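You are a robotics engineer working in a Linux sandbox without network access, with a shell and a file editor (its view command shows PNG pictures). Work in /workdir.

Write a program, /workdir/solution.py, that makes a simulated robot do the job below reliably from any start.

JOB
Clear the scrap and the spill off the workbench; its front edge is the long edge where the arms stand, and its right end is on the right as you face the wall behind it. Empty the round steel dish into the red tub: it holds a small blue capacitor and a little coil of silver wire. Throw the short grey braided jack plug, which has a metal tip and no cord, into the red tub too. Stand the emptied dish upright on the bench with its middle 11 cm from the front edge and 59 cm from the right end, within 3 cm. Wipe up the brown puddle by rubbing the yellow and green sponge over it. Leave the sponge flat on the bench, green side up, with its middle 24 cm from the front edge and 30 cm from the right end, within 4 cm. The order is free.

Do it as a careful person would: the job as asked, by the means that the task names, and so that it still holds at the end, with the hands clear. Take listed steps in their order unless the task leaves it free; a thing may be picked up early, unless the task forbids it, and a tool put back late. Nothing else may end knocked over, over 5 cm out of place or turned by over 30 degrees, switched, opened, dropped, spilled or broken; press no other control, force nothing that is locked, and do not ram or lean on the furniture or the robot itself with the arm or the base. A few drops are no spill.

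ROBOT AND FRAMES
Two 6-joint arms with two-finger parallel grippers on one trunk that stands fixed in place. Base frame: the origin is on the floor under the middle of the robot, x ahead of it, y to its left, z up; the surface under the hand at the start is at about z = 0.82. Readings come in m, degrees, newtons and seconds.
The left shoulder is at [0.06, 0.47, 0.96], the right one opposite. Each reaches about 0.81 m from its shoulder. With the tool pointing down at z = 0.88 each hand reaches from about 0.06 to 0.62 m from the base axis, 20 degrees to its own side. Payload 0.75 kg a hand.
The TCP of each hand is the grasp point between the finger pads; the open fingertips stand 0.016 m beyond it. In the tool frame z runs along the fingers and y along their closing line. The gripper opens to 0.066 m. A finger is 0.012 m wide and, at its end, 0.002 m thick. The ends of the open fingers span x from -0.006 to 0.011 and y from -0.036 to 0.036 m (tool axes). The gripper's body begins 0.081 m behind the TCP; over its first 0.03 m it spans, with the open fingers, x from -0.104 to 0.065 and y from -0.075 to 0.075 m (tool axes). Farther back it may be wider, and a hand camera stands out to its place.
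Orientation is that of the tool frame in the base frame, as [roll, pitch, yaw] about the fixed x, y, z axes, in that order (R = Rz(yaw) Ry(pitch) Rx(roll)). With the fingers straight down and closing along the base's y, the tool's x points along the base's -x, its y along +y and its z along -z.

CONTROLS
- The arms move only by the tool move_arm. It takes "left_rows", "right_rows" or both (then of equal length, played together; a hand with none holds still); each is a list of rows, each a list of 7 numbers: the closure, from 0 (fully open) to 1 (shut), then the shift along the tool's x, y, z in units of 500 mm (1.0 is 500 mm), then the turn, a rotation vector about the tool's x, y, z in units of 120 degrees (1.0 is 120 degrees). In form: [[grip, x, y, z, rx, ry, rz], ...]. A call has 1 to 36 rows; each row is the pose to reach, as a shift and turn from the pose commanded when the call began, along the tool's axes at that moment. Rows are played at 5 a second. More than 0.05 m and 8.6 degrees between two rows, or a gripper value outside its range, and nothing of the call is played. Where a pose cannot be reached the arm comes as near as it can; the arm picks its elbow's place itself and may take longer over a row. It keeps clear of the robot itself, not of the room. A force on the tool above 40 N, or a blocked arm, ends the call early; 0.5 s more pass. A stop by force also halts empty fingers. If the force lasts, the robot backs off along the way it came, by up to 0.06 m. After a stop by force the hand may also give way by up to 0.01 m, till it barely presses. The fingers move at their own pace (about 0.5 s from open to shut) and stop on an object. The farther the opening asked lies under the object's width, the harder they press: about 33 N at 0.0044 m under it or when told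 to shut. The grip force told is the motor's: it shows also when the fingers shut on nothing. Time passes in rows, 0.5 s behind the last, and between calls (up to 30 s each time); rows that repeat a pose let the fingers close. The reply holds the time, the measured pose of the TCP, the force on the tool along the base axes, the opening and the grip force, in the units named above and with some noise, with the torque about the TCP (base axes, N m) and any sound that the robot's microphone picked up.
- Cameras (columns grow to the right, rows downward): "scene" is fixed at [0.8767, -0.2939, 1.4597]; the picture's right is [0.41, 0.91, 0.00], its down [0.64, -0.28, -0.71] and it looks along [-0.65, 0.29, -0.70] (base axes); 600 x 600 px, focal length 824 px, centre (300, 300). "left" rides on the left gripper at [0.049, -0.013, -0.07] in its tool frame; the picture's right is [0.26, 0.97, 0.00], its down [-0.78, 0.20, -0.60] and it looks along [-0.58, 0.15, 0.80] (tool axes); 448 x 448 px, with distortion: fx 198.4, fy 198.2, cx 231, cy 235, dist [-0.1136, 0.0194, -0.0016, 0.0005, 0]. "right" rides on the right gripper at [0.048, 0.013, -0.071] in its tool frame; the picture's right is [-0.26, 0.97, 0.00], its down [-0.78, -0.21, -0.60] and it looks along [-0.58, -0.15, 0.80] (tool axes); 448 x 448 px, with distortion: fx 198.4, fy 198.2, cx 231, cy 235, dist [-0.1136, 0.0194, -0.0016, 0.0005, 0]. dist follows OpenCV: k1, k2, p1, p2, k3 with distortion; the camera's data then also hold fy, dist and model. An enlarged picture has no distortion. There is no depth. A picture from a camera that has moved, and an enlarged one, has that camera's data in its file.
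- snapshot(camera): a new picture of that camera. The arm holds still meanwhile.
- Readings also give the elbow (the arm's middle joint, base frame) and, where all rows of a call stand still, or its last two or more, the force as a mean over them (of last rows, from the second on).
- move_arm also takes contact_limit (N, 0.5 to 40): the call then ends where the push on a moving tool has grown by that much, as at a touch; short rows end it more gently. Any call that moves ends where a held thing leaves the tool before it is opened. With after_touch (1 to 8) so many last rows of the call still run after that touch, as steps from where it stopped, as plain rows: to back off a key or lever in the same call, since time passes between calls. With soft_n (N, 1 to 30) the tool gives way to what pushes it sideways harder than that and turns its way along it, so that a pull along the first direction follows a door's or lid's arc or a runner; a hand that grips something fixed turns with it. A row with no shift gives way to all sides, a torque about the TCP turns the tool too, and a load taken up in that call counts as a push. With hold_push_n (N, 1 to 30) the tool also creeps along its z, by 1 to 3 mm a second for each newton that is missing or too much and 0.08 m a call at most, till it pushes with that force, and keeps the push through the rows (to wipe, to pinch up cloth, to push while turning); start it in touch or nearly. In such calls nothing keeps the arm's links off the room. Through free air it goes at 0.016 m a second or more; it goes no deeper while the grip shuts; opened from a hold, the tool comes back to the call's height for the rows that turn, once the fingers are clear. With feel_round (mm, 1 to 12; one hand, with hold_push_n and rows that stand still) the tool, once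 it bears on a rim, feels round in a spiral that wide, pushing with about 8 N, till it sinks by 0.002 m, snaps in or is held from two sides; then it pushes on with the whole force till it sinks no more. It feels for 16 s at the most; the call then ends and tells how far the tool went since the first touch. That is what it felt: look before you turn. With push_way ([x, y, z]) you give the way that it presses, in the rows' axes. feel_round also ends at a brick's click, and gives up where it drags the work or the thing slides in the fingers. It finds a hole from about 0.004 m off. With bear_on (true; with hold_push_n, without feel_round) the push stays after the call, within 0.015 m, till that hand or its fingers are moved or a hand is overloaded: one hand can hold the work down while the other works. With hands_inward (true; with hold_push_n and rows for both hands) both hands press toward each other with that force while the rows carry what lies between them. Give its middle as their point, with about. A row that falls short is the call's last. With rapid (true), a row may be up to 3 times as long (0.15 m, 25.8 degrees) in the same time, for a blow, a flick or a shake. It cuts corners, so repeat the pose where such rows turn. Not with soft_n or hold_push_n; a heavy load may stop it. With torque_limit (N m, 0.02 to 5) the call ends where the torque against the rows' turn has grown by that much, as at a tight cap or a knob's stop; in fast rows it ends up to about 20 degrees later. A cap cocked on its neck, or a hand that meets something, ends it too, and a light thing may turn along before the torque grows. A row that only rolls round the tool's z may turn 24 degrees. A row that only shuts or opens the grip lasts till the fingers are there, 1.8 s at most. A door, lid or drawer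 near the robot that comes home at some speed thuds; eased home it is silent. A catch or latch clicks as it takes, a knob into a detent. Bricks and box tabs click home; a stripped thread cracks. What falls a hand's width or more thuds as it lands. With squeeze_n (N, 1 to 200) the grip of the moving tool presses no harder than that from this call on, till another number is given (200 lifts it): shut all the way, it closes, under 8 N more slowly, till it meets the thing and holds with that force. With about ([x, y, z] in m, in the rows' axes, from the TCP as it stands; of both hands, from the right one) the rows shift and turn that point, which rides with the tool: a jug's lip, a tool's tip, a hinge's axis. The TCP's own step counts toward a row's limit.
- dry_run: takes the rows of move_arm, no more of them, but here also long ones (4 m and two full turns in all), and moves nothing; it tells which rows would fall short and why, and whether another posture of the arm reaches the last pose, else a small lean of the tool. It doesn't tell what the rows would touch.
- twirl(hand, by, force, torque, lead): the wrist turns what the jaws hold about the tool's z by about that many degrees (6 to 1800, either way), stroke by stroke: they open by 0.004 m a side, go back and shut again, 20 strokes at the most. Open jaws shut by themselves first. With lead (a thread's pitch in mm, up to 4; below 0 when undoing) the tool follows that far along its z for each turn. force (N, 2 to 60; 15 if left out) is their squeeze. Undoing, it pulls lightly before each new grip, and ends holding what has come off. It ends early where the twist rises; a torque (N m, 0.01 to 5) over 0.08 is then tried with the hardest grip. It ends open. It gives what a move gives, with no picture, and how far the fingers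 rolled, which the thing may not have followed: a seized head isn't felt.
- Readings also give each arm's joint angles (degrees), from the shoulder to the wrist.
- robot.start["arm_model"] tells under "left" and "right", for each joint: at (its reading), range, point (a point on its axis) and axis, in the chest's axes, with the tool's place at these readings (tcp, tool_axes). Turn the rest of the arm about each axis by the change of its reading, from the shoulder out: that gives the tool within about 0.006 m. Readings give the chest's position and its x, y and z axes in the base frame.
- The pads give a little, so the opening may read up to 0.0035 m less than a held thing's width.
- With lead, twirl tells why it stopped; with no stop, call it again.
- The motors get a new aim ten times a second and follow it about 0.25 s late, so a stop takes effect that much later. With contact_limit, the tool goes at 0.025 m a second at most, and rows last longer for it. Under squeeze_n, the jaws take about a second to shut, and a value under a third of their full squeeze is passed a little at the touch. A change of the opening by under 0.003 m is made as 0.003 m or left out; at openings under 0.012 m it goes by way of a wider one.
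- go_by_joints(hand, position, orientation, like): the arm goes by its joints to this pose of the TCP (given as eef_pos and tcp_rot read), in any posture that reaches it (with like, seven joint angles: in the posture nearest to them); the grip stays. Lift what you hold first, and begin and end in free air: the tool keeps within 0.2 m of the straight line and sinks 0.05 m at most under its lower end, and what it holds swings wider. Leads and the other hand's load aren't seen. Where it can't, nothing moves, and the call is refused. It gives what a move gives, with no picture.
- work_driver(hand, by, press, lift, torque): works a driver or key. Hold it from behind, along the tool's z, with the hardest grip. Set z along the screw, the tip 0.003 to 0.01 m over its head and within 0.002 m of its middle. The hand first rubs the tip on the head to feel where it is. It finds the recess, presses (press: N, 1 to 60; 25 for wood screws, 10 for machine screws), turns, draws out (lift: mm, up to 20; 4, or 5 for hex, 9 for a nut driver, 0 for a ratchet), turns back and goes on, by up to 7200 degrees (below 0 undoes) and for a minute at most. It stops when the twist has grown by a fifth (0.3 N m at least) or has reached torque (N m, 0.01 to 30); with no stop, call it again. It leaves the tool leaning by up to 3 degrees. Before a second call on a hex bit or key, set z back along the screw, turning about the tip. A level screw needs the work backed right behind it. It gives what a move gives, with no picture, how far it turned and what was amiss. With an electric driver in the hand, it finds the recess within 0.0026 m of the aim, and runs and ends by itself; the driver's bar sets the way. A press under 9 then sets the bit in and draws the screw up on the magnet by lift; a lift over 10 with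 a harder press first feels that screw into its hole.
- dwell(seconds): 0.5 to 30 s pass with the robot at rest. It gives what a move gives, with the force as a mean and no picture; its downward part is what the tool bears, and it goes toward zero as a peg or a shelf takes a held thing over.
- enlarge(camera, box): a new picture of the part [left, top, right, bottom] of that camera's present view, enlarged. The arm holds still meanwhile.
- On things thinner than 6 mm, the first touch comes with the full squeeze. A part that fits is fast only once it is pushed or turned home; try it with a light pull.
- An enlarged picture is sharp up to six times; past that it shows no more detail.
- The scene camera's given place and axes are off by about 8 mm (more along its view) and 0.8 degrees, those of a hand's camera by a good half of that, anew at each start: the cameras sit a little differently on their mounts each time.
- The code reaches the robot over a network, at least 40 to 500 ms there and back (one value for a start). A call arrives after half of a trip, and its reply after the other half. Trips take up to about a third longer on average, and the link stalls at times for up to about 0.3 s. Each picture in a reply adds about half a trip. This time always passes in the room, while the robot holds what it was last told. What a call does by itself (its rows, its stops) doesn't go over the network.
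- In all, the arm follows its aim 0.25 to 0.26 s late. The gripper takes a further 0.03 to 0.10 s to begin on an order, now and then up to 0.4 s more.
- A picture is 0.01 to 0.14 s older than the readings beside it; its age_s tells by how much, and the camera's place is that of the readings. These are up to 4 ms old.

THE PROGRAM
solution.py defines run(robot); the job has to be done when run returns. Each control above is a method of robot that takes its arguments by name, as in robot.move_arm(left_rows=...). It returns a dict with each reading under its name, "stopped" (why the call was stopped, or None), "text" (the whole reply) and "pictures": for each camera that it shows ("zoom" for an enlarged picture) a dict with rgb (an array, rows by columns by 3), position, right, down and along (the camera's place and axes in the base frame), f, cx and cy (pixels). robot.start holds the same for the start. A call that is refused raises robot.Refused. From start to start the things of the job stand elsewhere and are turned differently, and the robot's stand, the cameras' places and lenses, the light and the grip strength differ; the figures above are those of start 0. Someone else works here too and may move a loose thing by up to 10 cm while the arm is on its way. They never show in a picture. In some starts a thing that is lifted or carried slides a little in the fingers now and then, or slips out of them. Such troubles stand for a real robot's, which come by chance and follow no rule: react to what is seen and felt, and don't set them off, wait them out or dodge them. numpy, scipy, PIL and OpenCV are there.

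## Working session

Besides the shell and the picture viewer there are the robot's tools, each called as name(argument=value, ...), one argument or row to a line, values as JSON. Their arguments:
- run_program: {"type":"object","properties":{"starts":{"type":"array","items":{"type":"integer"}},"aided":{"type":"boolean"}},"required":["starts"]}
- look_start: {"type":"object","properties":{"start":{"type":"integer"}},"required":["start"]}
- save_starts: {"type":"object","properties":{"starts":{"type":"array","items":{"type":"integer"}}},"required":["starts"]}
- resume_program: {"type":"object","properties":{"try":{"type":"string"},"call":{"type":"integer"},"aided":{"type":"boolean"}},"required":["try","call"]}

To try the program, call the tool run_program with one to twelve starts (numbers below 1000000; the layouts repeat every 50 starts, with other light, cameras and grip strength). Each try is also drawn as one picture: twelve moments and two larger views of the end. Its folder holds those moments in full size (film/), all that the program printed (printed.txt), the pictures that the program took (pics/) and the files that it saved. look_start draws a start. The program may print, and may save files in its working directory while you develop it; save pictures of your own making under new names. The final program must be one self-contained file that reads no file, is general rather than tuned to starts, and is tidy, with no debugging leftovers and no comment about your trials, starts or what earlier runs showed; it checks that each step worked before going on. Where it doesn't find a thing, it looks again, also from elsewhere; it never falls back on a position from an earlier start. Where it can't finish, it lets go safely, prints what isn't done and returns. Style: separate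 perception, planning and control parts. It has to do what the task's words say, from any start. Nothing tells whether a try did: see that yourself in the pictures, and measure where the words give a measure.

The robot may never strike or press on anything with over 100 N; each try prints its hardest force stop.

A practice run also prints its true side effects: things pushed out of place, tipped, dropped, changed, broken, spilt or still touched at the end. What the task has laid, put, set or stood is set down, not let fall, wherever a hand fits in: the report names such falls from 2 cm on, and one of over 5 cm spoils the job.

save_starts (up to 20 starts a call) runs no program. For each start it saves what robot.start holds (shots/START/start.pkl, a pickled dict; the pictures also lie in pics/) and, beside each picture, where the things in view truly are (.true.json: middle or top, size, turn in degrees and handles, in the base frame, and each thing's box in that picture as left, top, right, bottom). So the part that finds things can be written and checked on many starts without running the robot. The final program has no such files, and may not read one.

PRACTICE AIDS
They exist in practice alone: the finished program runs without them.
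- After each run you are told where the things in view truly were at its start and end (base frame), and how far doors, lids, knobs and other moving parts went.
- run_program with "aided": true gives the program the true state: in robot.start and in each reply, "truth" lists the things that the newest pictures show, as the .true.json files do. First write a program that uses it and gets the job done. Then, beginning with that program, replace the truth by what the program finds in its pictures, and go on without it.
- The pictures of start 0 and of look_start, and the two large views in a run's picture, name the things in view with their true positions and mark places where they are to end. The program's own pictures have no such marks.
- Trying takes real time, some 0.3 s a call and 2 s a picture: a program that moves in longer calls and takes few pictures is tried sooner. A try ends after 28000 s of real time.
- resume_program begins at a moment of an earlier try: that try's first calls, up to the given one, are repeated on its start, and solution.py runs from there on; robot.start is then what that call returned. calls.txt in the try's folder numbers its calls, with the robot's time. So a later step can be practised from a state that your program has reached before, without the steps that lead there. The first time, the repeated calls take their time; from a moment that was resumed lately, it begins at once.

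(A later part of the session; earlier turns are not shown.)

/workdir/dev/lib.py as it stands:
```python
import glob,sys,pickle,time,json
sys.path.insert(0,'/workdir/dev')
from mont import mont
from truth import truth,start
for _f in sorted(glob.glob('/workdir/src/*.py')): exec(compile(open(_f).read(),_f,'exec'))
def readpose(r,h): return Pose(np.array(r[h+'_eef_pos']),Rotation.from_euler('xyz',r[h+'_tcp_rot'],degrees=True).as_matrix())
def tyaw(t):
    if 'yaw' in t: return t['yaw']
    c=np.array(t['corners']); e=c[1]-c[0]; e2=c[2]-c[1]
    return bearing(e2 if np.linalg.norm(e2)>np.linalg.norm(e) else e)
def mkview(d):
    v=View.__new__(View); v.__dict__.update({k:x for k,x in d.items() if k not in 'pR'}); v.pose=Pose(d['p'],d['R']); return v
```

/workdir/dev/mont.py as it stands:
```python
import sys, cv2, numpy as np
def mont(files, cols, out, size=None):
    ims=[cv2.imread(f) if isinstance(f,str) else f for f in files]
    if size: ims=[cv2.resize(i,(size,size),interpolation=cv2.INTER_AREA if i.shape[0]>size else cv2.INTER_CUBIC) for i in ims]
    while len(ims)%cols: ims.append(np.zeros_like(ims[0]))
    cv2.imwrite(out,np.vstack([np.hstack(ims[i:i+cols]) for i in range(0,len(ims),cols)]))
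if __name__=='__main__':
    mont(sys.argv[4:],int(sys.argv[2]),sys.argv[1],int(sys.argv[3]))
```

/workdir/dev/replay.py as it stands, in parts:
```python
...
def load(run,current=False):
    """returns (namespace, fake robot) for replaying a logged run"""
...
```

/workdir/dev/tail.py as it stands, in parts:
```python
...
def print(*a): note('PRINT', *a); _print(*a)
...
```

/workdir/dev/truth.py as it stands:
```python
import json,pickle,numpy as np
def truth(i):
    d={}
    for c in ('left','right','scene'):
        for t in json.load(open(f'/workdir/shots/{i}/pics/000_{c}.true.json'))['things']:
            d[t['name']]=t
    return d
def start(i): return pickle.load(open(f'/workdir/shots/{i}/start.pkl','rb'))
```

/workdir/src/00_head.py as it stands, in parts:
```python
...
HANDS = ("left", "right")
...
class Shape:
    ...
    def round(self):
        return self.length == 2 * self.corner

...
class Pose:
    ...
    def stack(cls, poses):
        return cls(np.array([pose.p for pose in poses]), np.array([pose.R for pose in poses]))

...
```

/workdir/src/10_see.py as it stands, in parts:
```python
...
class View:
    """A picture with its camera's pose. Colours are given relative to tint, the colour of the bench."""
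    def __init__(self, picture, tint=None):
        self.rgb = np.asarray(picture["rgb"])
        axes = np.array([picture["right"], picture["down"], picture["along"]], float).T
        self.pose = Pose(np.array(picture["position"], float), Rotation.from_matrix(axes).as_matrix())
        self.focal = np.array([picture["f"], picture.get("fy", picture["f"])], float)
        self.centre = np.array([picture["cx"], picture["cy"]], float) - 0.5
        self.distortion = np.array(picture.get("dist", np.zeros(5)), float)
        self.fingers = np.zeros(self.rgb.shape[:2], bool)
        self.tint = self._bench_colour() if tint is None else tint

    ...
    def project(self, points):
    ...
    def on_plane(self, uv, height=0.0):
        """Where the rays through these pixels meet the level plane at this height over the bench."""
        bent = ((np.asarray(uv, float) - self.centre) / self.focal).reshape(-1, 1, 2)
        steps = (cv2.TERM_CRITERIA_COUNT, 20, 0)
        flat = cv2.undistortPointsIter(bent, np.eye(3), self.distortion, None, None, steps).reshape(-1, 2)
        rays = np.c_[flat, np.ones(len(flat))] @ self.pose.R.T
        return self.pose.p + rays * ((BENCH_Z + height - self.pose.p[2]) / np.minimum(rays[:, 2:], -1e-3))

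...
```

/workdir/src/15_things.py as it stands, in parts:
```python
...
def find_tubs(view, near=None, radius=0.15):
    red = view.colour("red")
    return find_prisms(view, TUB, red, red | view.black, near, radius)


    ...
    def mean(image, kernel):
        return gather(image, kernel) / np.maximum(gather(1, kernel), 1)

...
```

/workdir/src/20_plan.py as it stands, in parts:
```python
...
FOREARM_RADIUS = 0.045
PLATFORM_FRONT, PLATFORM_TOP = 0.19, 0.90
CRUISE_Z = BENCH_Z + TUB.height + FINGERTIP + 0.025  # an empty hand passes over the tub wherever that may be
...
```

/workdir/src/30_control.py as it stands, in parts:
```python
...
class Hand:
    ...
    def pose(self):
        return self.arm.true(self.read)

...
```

View /tmp/m3.png

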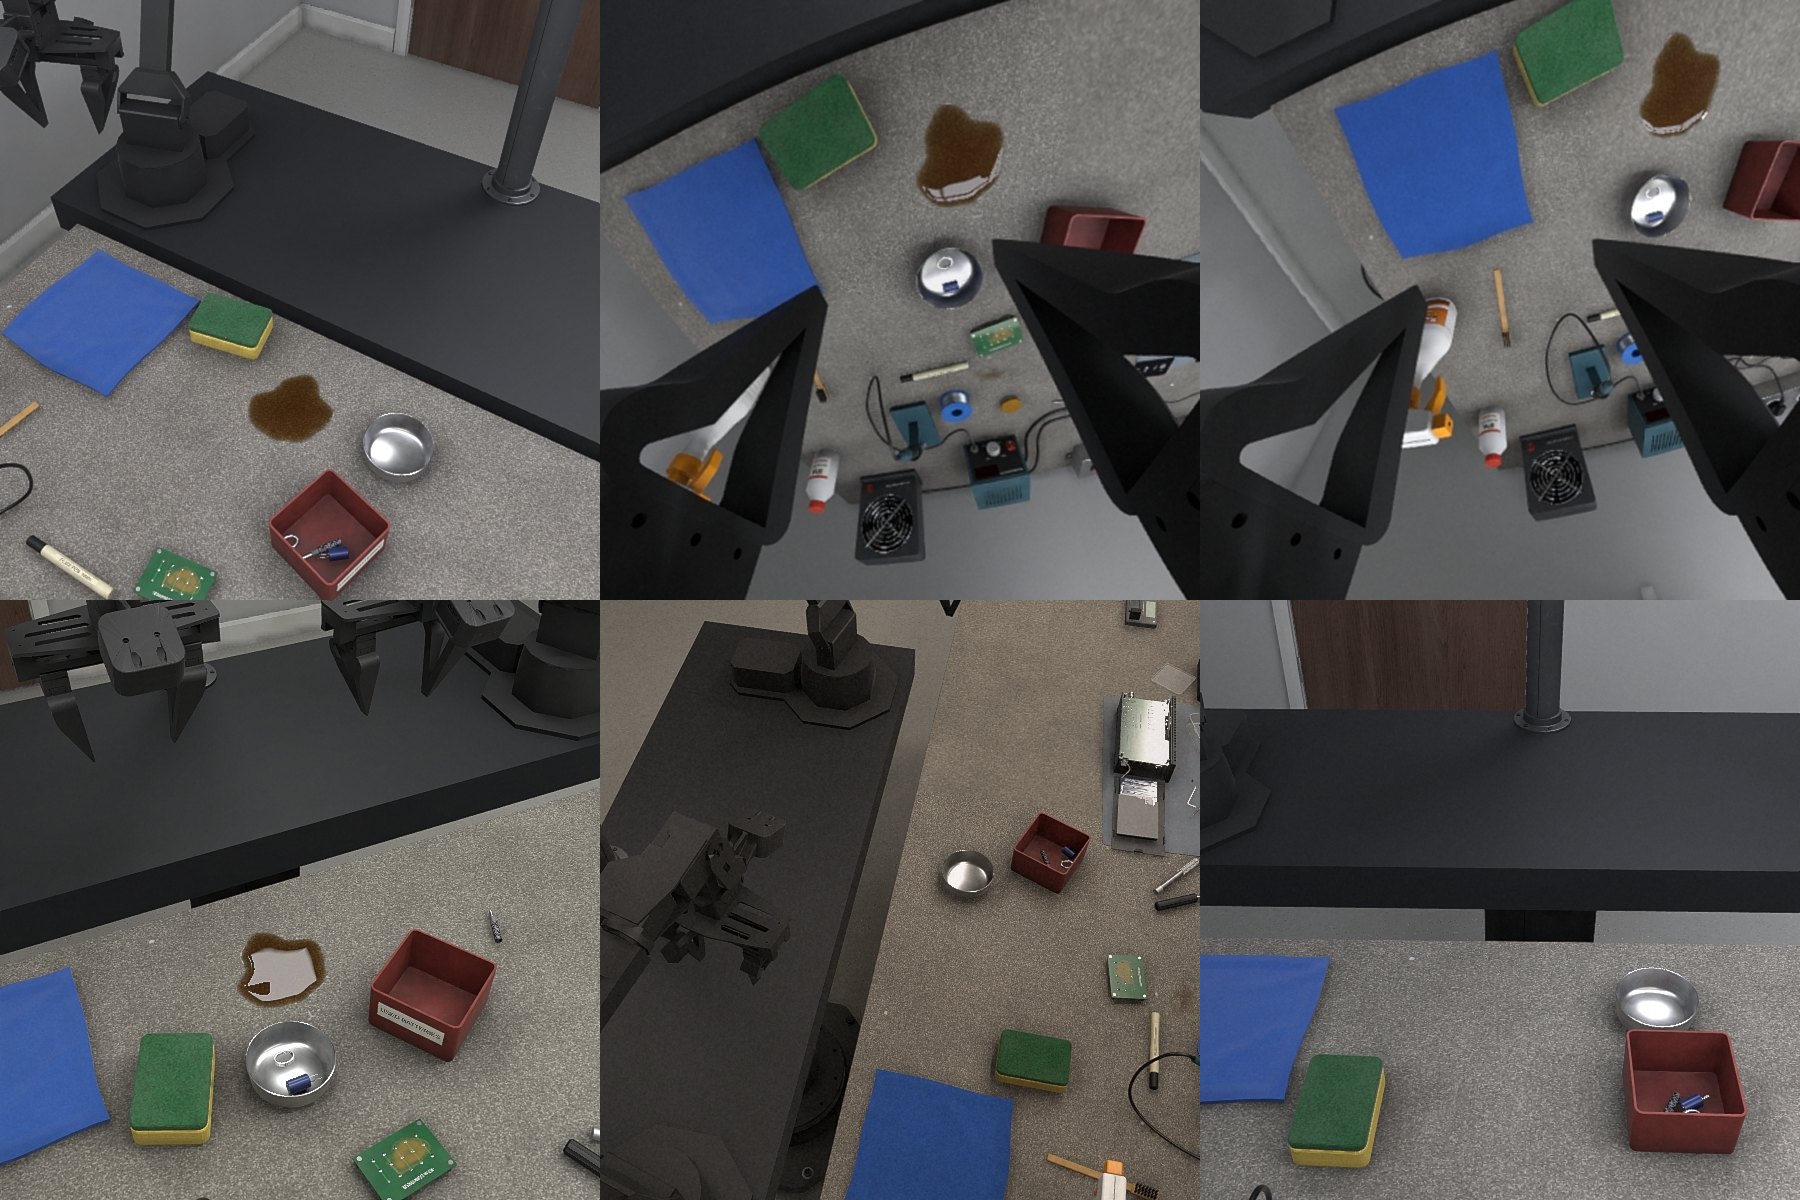

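```bash
cd /workdir; cat > dev/t_plat.py <<'E'
from lib import *
import os
np.set_printoptions(precision=3,suppress=True)
def cam(path):
    d=json.load(open(path.replace('.png','.json'))); return d
def ray(d,u,v):
    r=np.array(d['along'])+np.array(d['right'])*(u-d['cx'])/d['f']+np.array(d['down'])*(v-d['cy'])/d['f']
    return np.array(d['position']),r/np.linalg.norm(r)
def tri(obs):
    A=np.zeros((3,3)); b=np.zeros(3); R=[ray(cam('/workdir/'+p),u,v) for p,u,v in obs]
    for o,r in R: M=np.eye(3)-np.outer(r,r); A+=M; b+=M@o
    X=np.linalg.solve(A,b); return X,[round(float(np.linalg.norm(np.cross(X-o,r))),3) for o,r in R]
print(cam('/workdir/runs/034_start42/pics/122_scene.png').keys())
rf=[('runs/034_start42/pics/122_scene.png',52,201),('runs/033_start30/pics/201_scene.png',126,135),('runs/033_start32/pics/167_scene.png',62,190),('runs/033_start34/pics/162_scene.png',193,176),('runs/033_start35/pics/184_scene.png',64,228),('runs/033_start37/pics/183_scene.png',176,115),('runs/033_start38/pics/165_scene.png',51,180),('runs/033_start39/pics/169_scene.png',180,108)]
lf=[('runs/033_start33/pics/161_scene.png',315,50),('runs/033_start36/pics/164_scene.png',494,146)]
print('right front',tri(rf)); print('left front',tri(lf))
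# symmetric: mirror the left observations
A=np.zeros((3,3)); b=np.zeros(3)
for obs,m in ((rf,np.array([1,1,1])),(lf,np.array([1,-1,1]))):
    for p,u,v in obs:
        o,r=ray(cam('/workdir/'+p),u,v); o,r=o*m,r*m; M=np.eye(3)-np.outer(r,r); A+=M; b+=M@o
print('both',np.linalg.solve(A,b))
# front top edge by planes through the camera
pl=[('runs/033_start31/pics/188_scene.png',(0,265),(600,270)),('runs/033_start33/pics/161_scene.png',(315,50),(150,600))]
E
cd dev; python3 t_plat.py; python3 -c "
import pickle;s=pickle.load(open('/workdir/shots/0/start.pkl','rb'));print(s['arm_model']['right']['point'],s['chest position'])"
```

```text
dict_keys(['position', 'right', 'down', 'along', 'f', 'cx', 'cy', 'age_s'])
right front (array([ 0.226, -0.533,  0.882]), [0.012, 0.007, 0.006, 0.015, 0.023, 0.01, 0.017, 0.015])
left front (array([0.172, 0.58 , 0.849]), [0.014, 0.014])
both [ 0.184 -0.59   0.836]
[[0.06, -0.47, -0.0481], [0.06, -0.47, 0.0], [0.06, -0.47, 0.0], [0.1054, -0.4169, 0.2978], [0.2347, -0.2656, 0.3177], [0.2994, -0.19, 0.3277], [0.2988, -0.1907, 0.2229]] [-0.0, -0.0, 0.96]
```

```bash
cd /workdir/dev; cat > t_plat2.py <<'E'
from lib import *
np.set_printoptions(precision=3,suppress=True)
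# fit the platform's front top edge (x, z) over many scene views: the strongest dark-to-darker step along the line
ids=sorted(int(p.split('/')[-1]) for p in glob.glob('/workdir/shots/*'))
xs=np.arange(0.14,0.23,0.004); zs=np.arange(0.79,0.92,0.004); ys=np.linspace(-0.5,0.5,120)
S=np.zeros((len(xs),len(zs))); n=0
for i in ids:
    v=View(start(i)['pictures']['scene']); g=np.log(cv2.GaussianBlur(start(i)['pictures']['scene']['rgb'].astype(np.float32).mean(2),(0,0),1.5)+3)
    X,Z,Y=np.meshgrid(xs,zs,ys,indexing='ij')
    def val(dx,dz):
        uv=v.project(np.stack([X+dx,Y,Z+dz],-1).reshape(-1,3)); ok=((uv>2)&(uv<597)).all(1)
        return np.where(ok,map_coordinates(g,uv[:,::-1].T,order=1,mode='nearest'),np.nan).reshape(X.shape)
    top,face=val(-0.008,0),val(0,-0.008)
    d=np.where((top<np.log(80))&(face<np.log(60)),np.clip(top-face,0,0.5),0*top)
    if np.isfinite(d).mean()<0.2: continue
    S+=np.nan_to_num(np.nanmean(d,-1)); n+=1
S/=n; a,b=np.unravel_index(S.argmax(),S.shape); print(n,xs[a],zs[b],S.max())
for k in range(0,len(zs),2): print('%.3f'%zs[k],'best x %.3f'%xs[S[:,k].argmax()],'%.3f'%S[:,k].max())
E
python3 -W ignore t_plat2.py
```

```text
210 0.18000000000000005 0.8340000000000001 0.18743270293804623
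0.790 best x 0.144 0.144
0.798 best x 0.148 0.150
0.806 best x 0.152 0.160
0.814 best x 0.160 0.170
0.822 best x 0.168 0.181
0.830 best x 0.176 0.187
0.838 best x 0.180 0.186
0.846 best x 0.188 0.186
0.854 best x 0.192 0.184
0.862 best x 0.200 0.175
0.870 best x 0.212 0.165
0.878 best x 0.216 0.155
0.886 best x 0.224 0.144
0.894 best x 0.228 0.129
0.902 best x 0.228 0.107
0.910 best x 0.228 0.083
0.918 best x 0.228 0.075
```

save_starts(
  starts=[30,31,32,33,34,35,36,37,38,39,40,41,42,43,44,45,46,47,48,49],
)

```text
shots/30: start.pkl, pics/000_scene.true.json, pics/000_right.true.json, pics/000_left.true.json
shots/31: start.pkl, pics/000_scene.true.json, pics/000_right.true.json, pics/000_left.true.json
shots/32: start.pkl, pics/000_scene.true.json, pics/000_right.true.json, pics/000_left.true.json
shots/33: start.pkl, pics/000_scene.true.json, pics/000_right.true.json, pics/000_left.true.json
shots/34: start.pkl, pics/000_scene.true.json, pics/000_right.true.json, pics/000_left.true.json
shots/35: start.pkl, pics/000_scene.true.json, pics/000_right.true.json, pics/000_left.true.json
shots/36: start.pkl, pics/000_scene.true.json, pics/000_right.true.json, pics/000_left.true.json
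shots/37: start.pkl, pics/000_scene.true.json, pics/000_right.true.json, pics/000_left.true.json
shots/38: start.pkl, pics/000_scene.true.json, pics/000_right.true.json, pics/000_left.true.json
shots/39: start.pkl, pics/000_scene.true.json, pics/000_right.true.json, pics/000_left.true.json
shots/40: start.pkl, pics/000_scene.true.json, pics/000_right.true.json, pics/000_left.true.json
shots/41: start.pkl, pics/000_scene.true.json, pics/000_right.true.json, pics/000_left.true.json
shots/42: start.pkl, pics/000_scene.true.json, pics/000_right.true.json, pics/000_left.true.json
shots/43: start.pkl, pics/000_scene.true.json, pics/000_right.true.json, pics/000_left.true.json
shots/44: start.pkl, pics/000_scene.true.json, pics/000_right.true.json, pics/000_left.true.json
shots/45: start.pkl, pics/000_scene.true.json, pics/000_right.true.json, pics/000_left.true.json
shots/46: start.pkl, pics/000_scene.true.json, pics/000_right.true.json, pics/000_left.true.json
shots/47: start.pkl, pics/000_scene.true.json, pics/000_right.true.json, pics/000_left.true.json
shots/48: start.pkl, pics/000_scene.true.json, pics/000_right.true.json, pics/000_left.true.json
shots/49: start.pkl, pics/000_scene.true.json, pics/000_right.true.json, pics/000_left.true.json
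```

```bash
cd /workdir; sed -i 's/^PLATFORM_FRONT, PLATFORM_TOP = 0.19, 0.90/PLATFORM_FRONT, PLATFORM_TOP = 0.183, 0.84/' src/20_plan.py; grep -n PLATFORM src/*; cd dev; python3 t_42.py | head -20 | cut -c1-150; ls ../runs/034_start40/pics | grep png | tr '\n' ' ' | sed 's/.png//g'; grep -n -A45 "^def find_coils" ../src/15_things.py; grep -n -A40 "^def tub_contents" ../src/15_things.py
```

```text
src/20_plan.py:105:PLATFORM_FRONT, PLATFORM_TOP = 0.183, 0.84
src/20_plan.py:129:        gaps = [np.maximum(points[..., 0] - PLATFORM_FRONT, points[..., 2] - PLATFORM_TOP)]
80 0.05564822747086053
90 0.05289999999999998
0 0 -1 strain 0.0 body 0.066 fing [0.066 0.04  0.037 0.031 0.018 0.014] link 0.161 reach 0.0
0 0 1 strain 0.0 body 0.066 fing [0.045 0.025 0.014 0.02  0.028 0.026] link 0.161 reach 0.0
0 12 -1 strain 0.0 body 0.051 fing [0.065 0.039 0.037 0.03  0.016 0.014] link 0.156 reach 0.0
0 12 1 strain 0.3 body 0.051 fing [0.044 0.023 0.014 0.019 0.025 0.025] link 0.156 reach 0.0
0 -12 -1 strain 0.0 body 0.07 fing [0.065 0.039 0.037 0.03  0.016 0.014] link 0.142 reach 0.0
0 -12 1 strain 0.0 body 0.07 fing [0.044 0.023 0.014 0.019 0.025 0.025] link 0.147 reach 0.0
0 24 -1 strain 0.2 body 0.033 fing [0.064 0.038 0.036 0.029 0.016 0.01 ] link 0.141 reach 0.0
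0 24 1 strain 101.4 body 0.043 fing [0.043 0.021 0.014 0.016 0.024 0.02 ] link 0.142 reach 0.0
180 0 -1 strain 0.5 body 0.066 fing [0.066 0.04  0.037 0.031 0.018 0.014] link 0.161 reach 0.0
180 0 1 strain 101.1 body 0.066 fing [0.045 0.025 0.014 0.02  0.028 0.026] link 0.161 reach 0.0
180 12 -1 strain 0.7 body 0.051 fing [0.065 0.039 0.037 0.03  0.016 0.014] link 0.142 reach 0.0
180 12 1 strain 101.1 body 0.051 fing [0.044 0.023 0.014 0.019 0.025 0.025] link 0.147 reach 0.0
180 -12 -1 strain 0.3 body 0.07 fing [0.065 0.039 0.037 0.03  0.016 0.014] link 0.156 reach 0.0
180 -12 1 strain 101.3 body 0.07 fing [0.044 0.023 0.014 0.019 0.025 0.025] link 0.156 reach 0.0
180 24 -1 strain 0.8 body 0.033 fing [0.064 0.038 0.036 0.029 0.016 0.01 ] link 0.119 reach 0.0
180 24 1 strain 101.2 body 0.043 fing [0.043 0.021 0.014 0.016 0.024 0.02 ] link 0.133 reach 0.0
100 0.05564822747086053
0 [ 0.46  -0.232] rel [ 0.46  -0.232] 157 ; 1 [ 0.316 -0.168] rel [ 0.316 -0.218] 135 ; 2 [ 0.299 -0.122] rel [ 0.299 -0.222] 20 ; 3 [ 0.299 -0.21 ] r
000_left 000_right 000_scene 003_right 006_right 008_right 012_left 014_left 017_scene 018_scene 019_scene 020_zoom 021_scene 022_scene 023_zoom 027_left 029_left 034_left 041_left 042_left 052_left 055_left 056_zoom 060_scene 061_zoom 062_scene 063_scene 064_zoom 068_left 072_left 074_left 079_left 083_left 084_scene 085_left 090_left 092_left 095_left 097_left 101_left 102_left 107_left 115_left 117_left 119_zoom 121_left 123_left 124_zoom 128_scene 129_zoom 132_left 135_left 136_zoom 138_left 140_left 141_zoom 145_scene 146_zoom 147_zoom 148_zoom 149_zoom 150_zoom 151_zoom 153_right 155_right 158_right 160_right 166_left 168_left 173_right 175_right 180_left 182_left 184_left 186_left 189_scene 190_scene 191_zoom 194_left 196_left 199_left 202_left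 205_left 206_scene 207_left 211_left 213_left 215_left 218_left 220_left 221_left 223_left 229_left 231_left 232_zoom 234_left 236_left 237_zoom 241_scene 242_zoom 245_left 247_left 248_zoom 251_scene 252_zoom 253_scene 256_right 259_right 262_right 270_right 277_right 281_right 290_scene 291_zoom 215:def find_coils(view, near=None, radius=0.15):
216-    """Gleaming, colourless things of the coil's size that lie alone on the bench, the brightest first."""
217-    ranked = []
218-    for thing, contrast, gleam, chroma in strays(view, search_grid(near, radius + 0.03), COIL.height / 2):
219-        if 0.018 < thing.shape.length < 0.034 and 0.01 < thing.shape.width < 0.025:
220-            if contrast > 0.18 and gleam > 0.28 and chroma < 0.09:
221-                ranked.append((-gleam, Thing(COIL, thing.xy)))
222-    return likeliest(ranked, near, radius)
223-
224-
225-def find_puddles(view):
226-    """Wide, dark brown patches, the largest first; each as the places that it covers, one a square millimetre."""
227-    grid = Grid(*WORK_AREA)
228-    seen, brown, light = view.plan(grid, 0.0, view.colour("brown") & (view.light < -0.15), view.light)
229-    brown = grown(seen & (brown > 0.5), -1)
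230-    dark = [filled(blob) for blob in blobs(grown(grown(brown, 6), -5), 700) if np.median(light[blob & brown]) < -0.55]
231-    return sorted((grid.place(np.argwhere(patch)) for patch in dark if grown(patch, -14).any()), key=len, reverse=True)
232-
233-
234-def find_stains(view, near):
235-    """The wet places round a point, one for each square millimetre, and the share of the bench there that is in sight.
236-
237-    Where the liquid glares, only a thin rim is brown, so each patch is filled in.
238-    """
239-    grid = Grid.around(near, 0.09, 0.0005)
240-    seen, brown, black = view.plan(grid, 0.0, view.colour("brown") & (view.light < -0.1), view.black)
241-    brown, wet = grown(seen, -8) & (brown > 0.5), np.zeros(grid.shape, bool)
242-    for blob in blobs(grown(brown, 4), 200):
243-        wet |= filled(blob & brown)
244-    inner = np.linalg.norm(grid.points()[..., :2] - near, axis=-1) < 0.06
245-    return grid.place(2 * np.argwhere(wet[::2, ::2])), np.mean((wet | (seen & (black < 0.5)))[inner])
246-
247-
248-def tub_contents(view, tub):
249-    """The scrap that a close view from above shows in the tub. The coil is the grey that the others don't explain."""
250-    grid = Grid.around(tub.xy, 0.075, 0.0005)
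251-    points, cells_a_mm2 = grid.points(0.006), 4
252-    seen, chroma, blue = view.plan(grid, 0.006, view.chroma, view.colour("blue"))
253-    eye = view.pose.p
254-    opening = tub.outside(eye + (points - eye) * (eye[2] - BENCH_Z - TUB.height) / (eye[2] - points[..., 2:])) < -0.005
255-    inside = opening & grown(seen, -3)
256-    if inside.sum() < opening.sum() / 3:
257-        return set()
258-    grey, blue = inside & (chroma < 0.55 * np.median(chroma[inside])), inside & (blue > 0.5)
259-    solid = grown(grown(grown(grey & ~grown(blue, 6), 1), -6), 5)
260-    contents = set()
248:def tub_contents(view, tub):
249-    """The scrap that a close view from above shows in the tub. The coil is the grey that the others don't explain."""
250-    grid = Grid.around(tub.xy, 0.075, 0.0005)
251-    points, cells_a_mm2 = grid.points(0.006), 4
252-    seen, chroma, blue = view.plan(grid, 0.006, view.chroma, view.colour("blue"))
253-    eye = view.pose.p
254-    opening = tub.outside(eye + (points - eye) * (eye[2] - BENCH_Z - TUB.height) / (eye[2] - points[..., 2:])) < -0.005
255-    inside = opening & grown(seen, -3)
256-    if inside.sum() < opening.sum() / 3:
257-        return set()
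258-    grey, blue = inside & (chroma < 0.55 * np.median(chroma[inside])), inside & (blue > 0.5)
259-    solid = grown(grown(grown(grey & ~grown(blue, 6), 1), -6), 5)
260-    contents = set()
261-    for name, mask, least, length, width in (("capacitor", blue, 50, 0.056, 0.018), ("plug", solid, 135, 0.068, 0.011)):
262-        for blob in blobs(mask, least * cells_a_mm2)[:1]:
263-            contents.add(name)
264-            xy = points[blob][:, :2]
265-            with_pins = Thing(Shape(length, width, 0, 0), xy.mean(0), long_way(xy, view)).outside(points) < 0
266-            grey &= ~with_pins | (solid & ~blob)
267-    may_be_plug = "plug" not in contents and inside.sum() <= 0.95 * opening.sum()
268-    if np.sum(blobs(grey, 3 * cells_a_mm2)) > 14 * cells_a_mm2 and not may_be_plug:
269-        contents.add("coil")
270-    return contents
```

```bash
cd /workdir; P=runs/034_start40/pics; python3 dev/mont.py /tmp/m3.png 4 448 $P/119_zoom.png $P/124_zoom.png $P/136_zoom.png $P/141_zoom.png $P/232_zoom.png $P/237_zoom.png $P/248_zoom.png $P/117_left.png; (cd dev; nohup python3 t_plan.py none 0 $(seq 0 49) > /tmp/plan_none.txt 2>&1 &) ; (cd dev; nohup python3 t_plan.py sp 1 $(seq 0 49) > /tmp/plan_sp.txt 2>&1 &)
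```

```text
(no output)
```

View /tmp/m3.png

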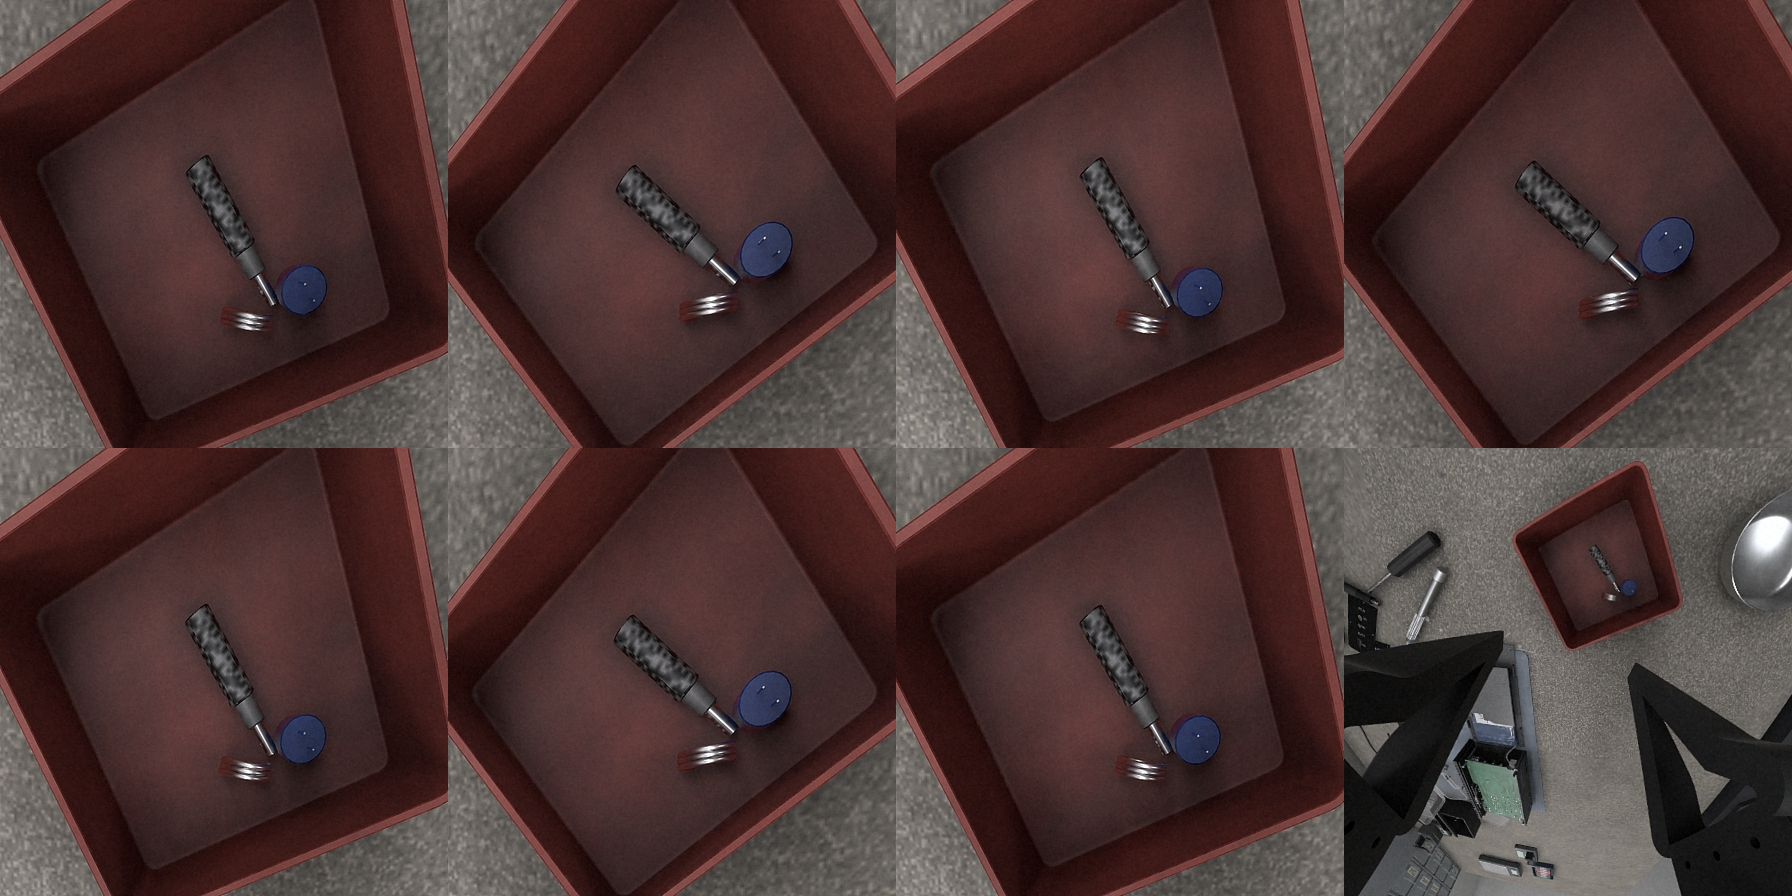

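```bash
cd /workdir; cat dev/t_tub.py dev/tub_data.py; grep -n -A22 "^def long_way" src/*.py; grep -n -A75 "^class View" src/10_see.py; cat runs/034_start40/pics/119_zoom.json
```

```text
from lib import *
src=open('/workdir/src/15_things.py').read(); src=src[src.index('def tub_contents'):].replace("    return contents\n","    G.append((grey,solid,blue,inside)); print('%5.0f %5.0f %5.0f'%(np.sum(blobs(grey, 12)) /4,max([b.sum() for b in blobs(solid,1)]+[0])/4,blue.sum()/4),end=' ')\n    return contents\n"); exec(src); G=[]
def mk(rgb,tint,fi,p,R,fo,ce):
    v=View(dict(rgb=rgb,right=[1,0,0],down=[0,1,0],along=[0,0,1],position=[0,0,0],f=1,cx=0,cy=0),tint).at(Pose(p,R)); v.focal,v.centre,v.fingers=fo,ce,fi; return v
for r,n,rgb,tint,fi,p,R,fo,ce,xy,yaw,tr in pickle.load(open('tub.pkl','rb')):
    print(r,n,sorted(tub_contents(mk(rgb,tint,fi,p,R,fo,ce),Thing(TUB,xy,yaw))))
mont([np.dstack([b*255,s*200,g*255]).astype(np.uint8)|(i*40).astype(np.uint8)[...,None] for g,s,b,i in G[:12]],4,'m1.png')
from lib import *
import re
def items(pat):
    for run in sorted(glob.glob('/workdir/runs/%s*'%pat)):
        L=pickle.load(open(run+'/log.pkl','rb')); T=open(run+'/notes.txt').read(); pic={n:r for name,n,kw,r in L if r.get('pictures')}
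        V={n:kw for name,n,kw,r in L if name=='view'}
        for m in re.finditer(r'find tub \[Thing\((\S+) (\S+) (\S+)\)\].*\n *(\d+) +\S+ tub_contents (.*)',T):
            n=int(m[4]); kw=V[n-1]; v=View(pic[n]['pictures']['zoom'],kw['tint']).at(Pose(kw['p'],kw['R'])); v.fingers=finger_mask(v,Pose(kw['mp'],kw['mR']),kw['opening'])
            yield run.split('/')[-1],n,v,Thing(TUB,np.array([float(m[1]),float(m[2])]),float(m[3])),{t['name']:t for t in pic[n].get('truth') or []}
if __name__=='__main__':
    D=[(r,n,v.rgb,v.tint,v.fingers,v.pose.p,v.pose.R,v.focal,v.centre,t.xy,t.yaw,tr) for p in sys.argv[1:] for r,n,v,t,tr in items(p)]
    pickle.dump(D,open('tub.pkl','wb')); print(len(D))
    ims=[]
    for d in D:
        im=cv2.resize((255*(d[2][...,::-1]/255.)**0.7).astype(np.uint8),(300,300),interpolation=cv2.INTER_AREA); im[cv2.resize(d[4].astype(np.uint8),(300,300))>0,1]+=40; cv2.putText(im,'%s %d'%d[:2],(4,14),0,0.5,(0,255,255),1); ims.append(im)
    mont(ims[:12],4,'m1.png')
src/15_things.py:8:def long_way(xy, view):
src/15_things.py-9-    """The heading of a lying rod that covers these places in a view: the way in which they seem to spread most."""
src/15_things.py-10-    sight = at_height(xy.mean(0)) - view.pose.p
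src/15_things.py-11-    foreshortening = np.eye(2) - np.outer(sight[:2], sight[:2]) / (sight @ sight)
src/15_things.py-12-    spreads, ways = np.linalg.eig(np.cov(xy.T) @ foreshortening)
src/15_things.py-13-    return bearing(ways[:, spreads.real.argmax()].real)
src/15_things.py-14-
src/15_things.py-15-
src/15_things.py-16-def likeliest(ranked, near, radius):
src/15_things.py-17-    """The things of the pairs (doubt, thing) that lie within the radius, the least doubtful first."""
src/15_things.py-18-    things = [thing for _, thing in sorted(ranked, key=lambda pair: pair[0])]
src/15_things.py-19-    return [thing for thing in things if near is None or distance(thing.xy, near) < radius]
src/15_things.py-20-
src/15_things.py-21-
src/15_things.py-22-def beyond_outline(view, thing, points):
src/15_things.py-23-    """How far points on the plane of a thing's top lie outside the thing's outline."""
src/15_things.py-24-    shape, eye = thing.shape, view.pose.p
src/15_things.py-25-    angles = np.arange(0, 360, 1.5)
src/15_things.py-26-    normals = heading(thing.yaw + angles)
src/15_things.py-27-    halves = np.array([shape.length, shape.width]) / 2 - shape.corner
src/15_things.py-28-    top = normals @ thing.xy + np.abs(heading(angles)) @ halves + shape.corner
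src/15_things.py-29-    shrink = (eye[2] - BENCH_Z - shape.height) / (eye[2] - BENCH_Z - 0.0015)
src/15_things.py-30-    foot = normals @ eye[:2] + shrink * (top - normals @ eye[:2])
63:class View:
64-    """A picture with its camera's pose. Colours are given relative to tint, the colour of the bench."""
65-
66-    def __init__(self, picture, tint=None):
67-        self.rgb = np.asarray(picture["rgb"])
68-        axes = np.array([picture["right"], picture["down"], picture["along"]], float).T
69-        self.pose = Pose(np.array(picture["position"], float), Rotation.from_matrix(axes).as_matrix())
70-        self.focal = np.array([picture["f"], picture.get("fy", picture["f"])], float)
71-        self.centre = np.array([picture["cx"], picture["cy"]], float) - 0.5
72-        self.distortion = np.array(picture.get("dist", np.zeros(5)), float)
73-        self.fingers = np.zeros(self.rgb.shape[:2], bool)
74-        self.tint = self._bench_colour() if tint is None else tint
75-
76-    def _bench_colour(self):
77-        uv = np.moveaxis(np.indices(self.rgb.shape[:2])[::-1, 3::6, 3::6], 0, -1).reshape(-1, 2)
78-        xy = self.on_plane(uv)[:, :2]
79-        colours = self.rgb[uv[:, 1], uv[:, 0]].astype(float) + 4
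80-        pale = (colours.mean(1) > 62) & (colours.min(1) > 0.55 * colours.max(1))
81-        on_bench = pale & np.all((xy > (0.28, -0.4)) & (xy < (0.6, 0.45)), axis=1)
82-        return np.median(colours[on_bench if on_bench.sum() > 60 else slice(None)], axis=0)
83-
84-    def at(self, pose):
85-        view = copy.copy(self)
86-        view.pose = pose
87-        return view
88-
89-    def hidden_by(self, *hulls):
90-        """The same view, in which what each set of points encloses counts as covered."""
91-        view, mask = copy.copy(self), np.zeros(self.fingers.shape, np.uint8)
92-        for hull in hulls:
93-            if np.all((hull - self.pose.p) @ self.pose.R[:, 2] > 0):
94-                cv2.fillConvexPoly(mask, cv2.convexHull(np.round(self.project(hull)).astype(np.int32)), 1)
95-        view.fingers = self.fingers | grown(mask, 4)
96-        return view
97-
98-    def project(self, points):
99-        q = (np.asarray(points) - self.pose.p) @ self.pose.R
100-        x, y = np.clip(np.moveaxis(q[..., :2] / np.maximum(q[..., 2:], 1e-4), -1, 0), -5, 5)
101-        k1, k2, p1, p2, k3 = self.distortion
102-        r = x * x + y * y
103-        radial = 1 + r * (k1 + r * (k2 + r * k3))
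104-        bent = [x * radial + 2 * p1 * x * y + p2 * (r + 2 * x * x), y * radial + p1 * (r + 2 * y * y) + 2 * p2 * x * y]
105-        return np.stack(bent, -1) * self.focal + self.centre
106-
107-    def on_plane(self, uv, height=0.0):
108-        """Where the rays through these pixels meet the level plane at this height over the bench."""
109-        bent = ((np.asarray(uv, float) - self.centre) / self.focal).reshape(-1, 1, 2)
110-        steps = (cv2.TERM_CRITERIA_COUNT, 20, 0)
111-        flat = cv2.undistortPointsIter(bent, np.eye(3), self.distortion, None, None, steps).reshape(-1, 2)
112-        rays = np.c_[flat, np.ones(len(flat))] @ self.pose.R.T
113-        return self.pose.p + rays * ((BENCH_Z + height - self.pose.p[2]) / np.minimum(rays[:, 2:], -1e-3))
114-
115-    def shows(self, uv):
116-        inside = np.all((uv > 1) & (uv < np.array(self.fingers.shape[::-1]) - 2), axis=-1)
117-        return inside & (sample(self.fingers, uv) < 0.01)
118-
119-    def plan(self, grid, height, *images):
120-        """Which cells of a level plane are in view, then each image as seen from above on that plane."""
121-        uv = self.project(grid.points(height)).astype(np.float32)
122-        middle = self.on_plane(np.array(self.fingers.shape[::-1]) / 2, height)[0]
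123-        sigma = max(0.4 * grid.step / self.pixel_size(middle), 0.1)
124-        warped = [cv2.remap(blur(image, sigma), uv, None, cv2.INTER_LINEAR, borderMode=cv2.BORDER_REPLICATE)
125-                  for image in images]
126-        return self.shows(uv), *warped
127-
128-    def pixel_size(self, points):
129-        """About how much of the bench one pixel covers at these points."""
130-        ray = np.asarray(points) - self.pose.p
131-        far = np.linalg.norm(ray, axis=-1)
132-        off_axis = np.maximum(ray @ self.pose.R[:, 2] / far, 0.05)
133-        return far / self.focal[0] * off_axis / np.sqrt(np.maximum(-ray[..., 2] / far, 0.01))
134-
135-    @cached_property
136-    def light(self):
137-        return np.log((self.rgb.mean(-1, dtype=np.float32) + 4) / np.float32(self.tint.mean()))
138-
{"position": [0.4346, 0.1353, 1.0287], "right": [-0.9907, -0.082, -0.1083], "down": [-0.1211, 0.8946, 0.43], "along": [0.0616, 0.4391, -0.8964], "f": 558.3, "cx": 145.4, "cy": 569.7, "age_s": 0.097}
```

```bash
cd /workdir/dev; cat > tub_data2.py <<'E'
from lib import *
def pic(f):
    d=json.load(open(f.replace('.png','.json'))); d['rgb']=cv2.imread(f)[...,::-1].copy(); return d
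D=[]
for run in sorted(r for p in sys.argv[1:] for r in glob.glob('/workdir/runs/%s*'%p)):
    fs=sorted(glob.glob(run+'/pics/*.png')); tints={h:View(pic(next(f for f in fs[3:] if h in f))).tint for h in HANDS}
    for a,b in zip(fs,fs[1:]):
        h=a[:-4].split('_')[-1]
        if h in HANDS and b.endswith('zoom.png'):
            v=View(pic(a),tints[h]); z=View(pic(b),tints[h]); c=z.on_plane(np.array([224,224]))[0][:2]
            t=next(iter(find_tubs(v,c,0.06)),None)
            if t: D.append((run.split('/')[-1],int(b.split('/')[-1][:3]),z.rgb,z.tint,z.fingers,z.pose.p,z.pose.R,z.focal,z.centre,t.xy,t.yaw,{}))
old=pickle.load(open('tub.pkl','rb')); print(len(old),len(D)); pickle.dump(D,open('tub2.pkl','wb'))
E
python3 tub_data2.py 033 034; sed "s/tub.pkl/tub2.pkl/; s/G\[:12\]/[g for g,d in zip(G,pickle.load(open('tub2.pkl','rb'))) if d[0]=='034_start40']/" t_tub.py > t_tub2.py; python3 t_tub2.py; ls ../runs | cut -c1-3 | sort | uniq -c | tr '\n' ' '
```

```text
12 44
   56   242     0 033_start30 52 ['coil', 'plug']
  176   245   212 033_start30 158 ['capacitor', 'coil', 'plug']
    0   242     0 033_start31 56 ['plug']
  194   152   239 033_start31 138 ['capacitor', 'coil', 'plug']
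    0   232     0 033_start32 56 ['plug']
   38   236   224 033_start32 117 ['capacitor', 'coil', 'plug']
    0   260     0 033_start33 59 ['plug']
  106   264   261 033_start33 117 ['capacitor', 'coil', 'plug']
    0   262     0 033_start34 54 ['plug']
   88   262   227 033_start34 114 ['capacitor', 'coil', 'plug']
    0   267     0 033_start35 68 ['plug']
    0   255     0 033_start36 56 ['plug']
   63   287   236 033_start36 118 ['capacitor', 'coil', 'plug']
    0   242     0 033_start37 54 ['plug']
   82   246   220 033_start37 140 ['capacitor', 'coil', 'plug']
    0   265     0 033_start38 53 ['plug']
   54   286   261 033_start38 116 ['capacitor', 'coil', 'plug']
   78   226     0 033_start39 57 ['coil', 'plug']
   59   235    78 033_start39 118 ['capacitor', 'coil', 'plug']
    0   255     0 034_start40 56 ['plug']
    0   257   161 034_start40 119 ['capacitor', 'plug']
    0   255   156 034_start40 124 ['capacitor', 'plug']
    0   254   159 034_start40 136 ['capacitor', 'plug']
   11   255   155 034_start40 141 ['capacitor', 'plug']
    0   259   160 034_start40 232 ['capacitor', 'plug']
   11   256   157 034_start40 237 ['capacitor', 'plug']
   30   260   160 034_start40 248 ['capacitor', 'coil', 'plug']
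    0   251     0 034_start41 54 ['plug']
   70   254   238 034_start41 112 ['capacitor', 'coil', 'plug']
   22   260     0 034_start42 54 ['coil', 'plug']
  371   115   251 034_start42 116 ['capacitor', 'coil']
    0   243     0 034_start43 57 ['plug']
   69   248   240 034_start43 140 ['capacitor', 'coil', 'plug']
    0   214     0 034_start44 58 ['plug']
   62   213   216 034_start44 113 ['capacitor', 'coil', 'plug']
    0   252     0 034_start45 54 ['plug']
   88   253   230 034_start45 111 ['capacitor', 'coil', 'plug']
    0   254     0 034_start46 52 ['plug']
  107   253   230 034_start46 143 ['capacitor', 'coil', 'plug']
    0   197     0 034_start47 62 ['plug']
   46   211   201 034_start47 122 ['capacitor', 'coil', 'plug']
    0   232     0 034_start48 53 ['plug']
   72   231   136 034_start48 110 ['capacitor', 'coil', 'plug']
    0   234     0 034_start49 56 ['plug']
      1 003       1 004       3 005       2 006       2 007       2 008       1 009       2 010       2 011       8 012       6 013       4 014      12 015      12 016      12 017       3 018       4 019      12 023      12 024      12 031      12 032      10 033      10 034 
```

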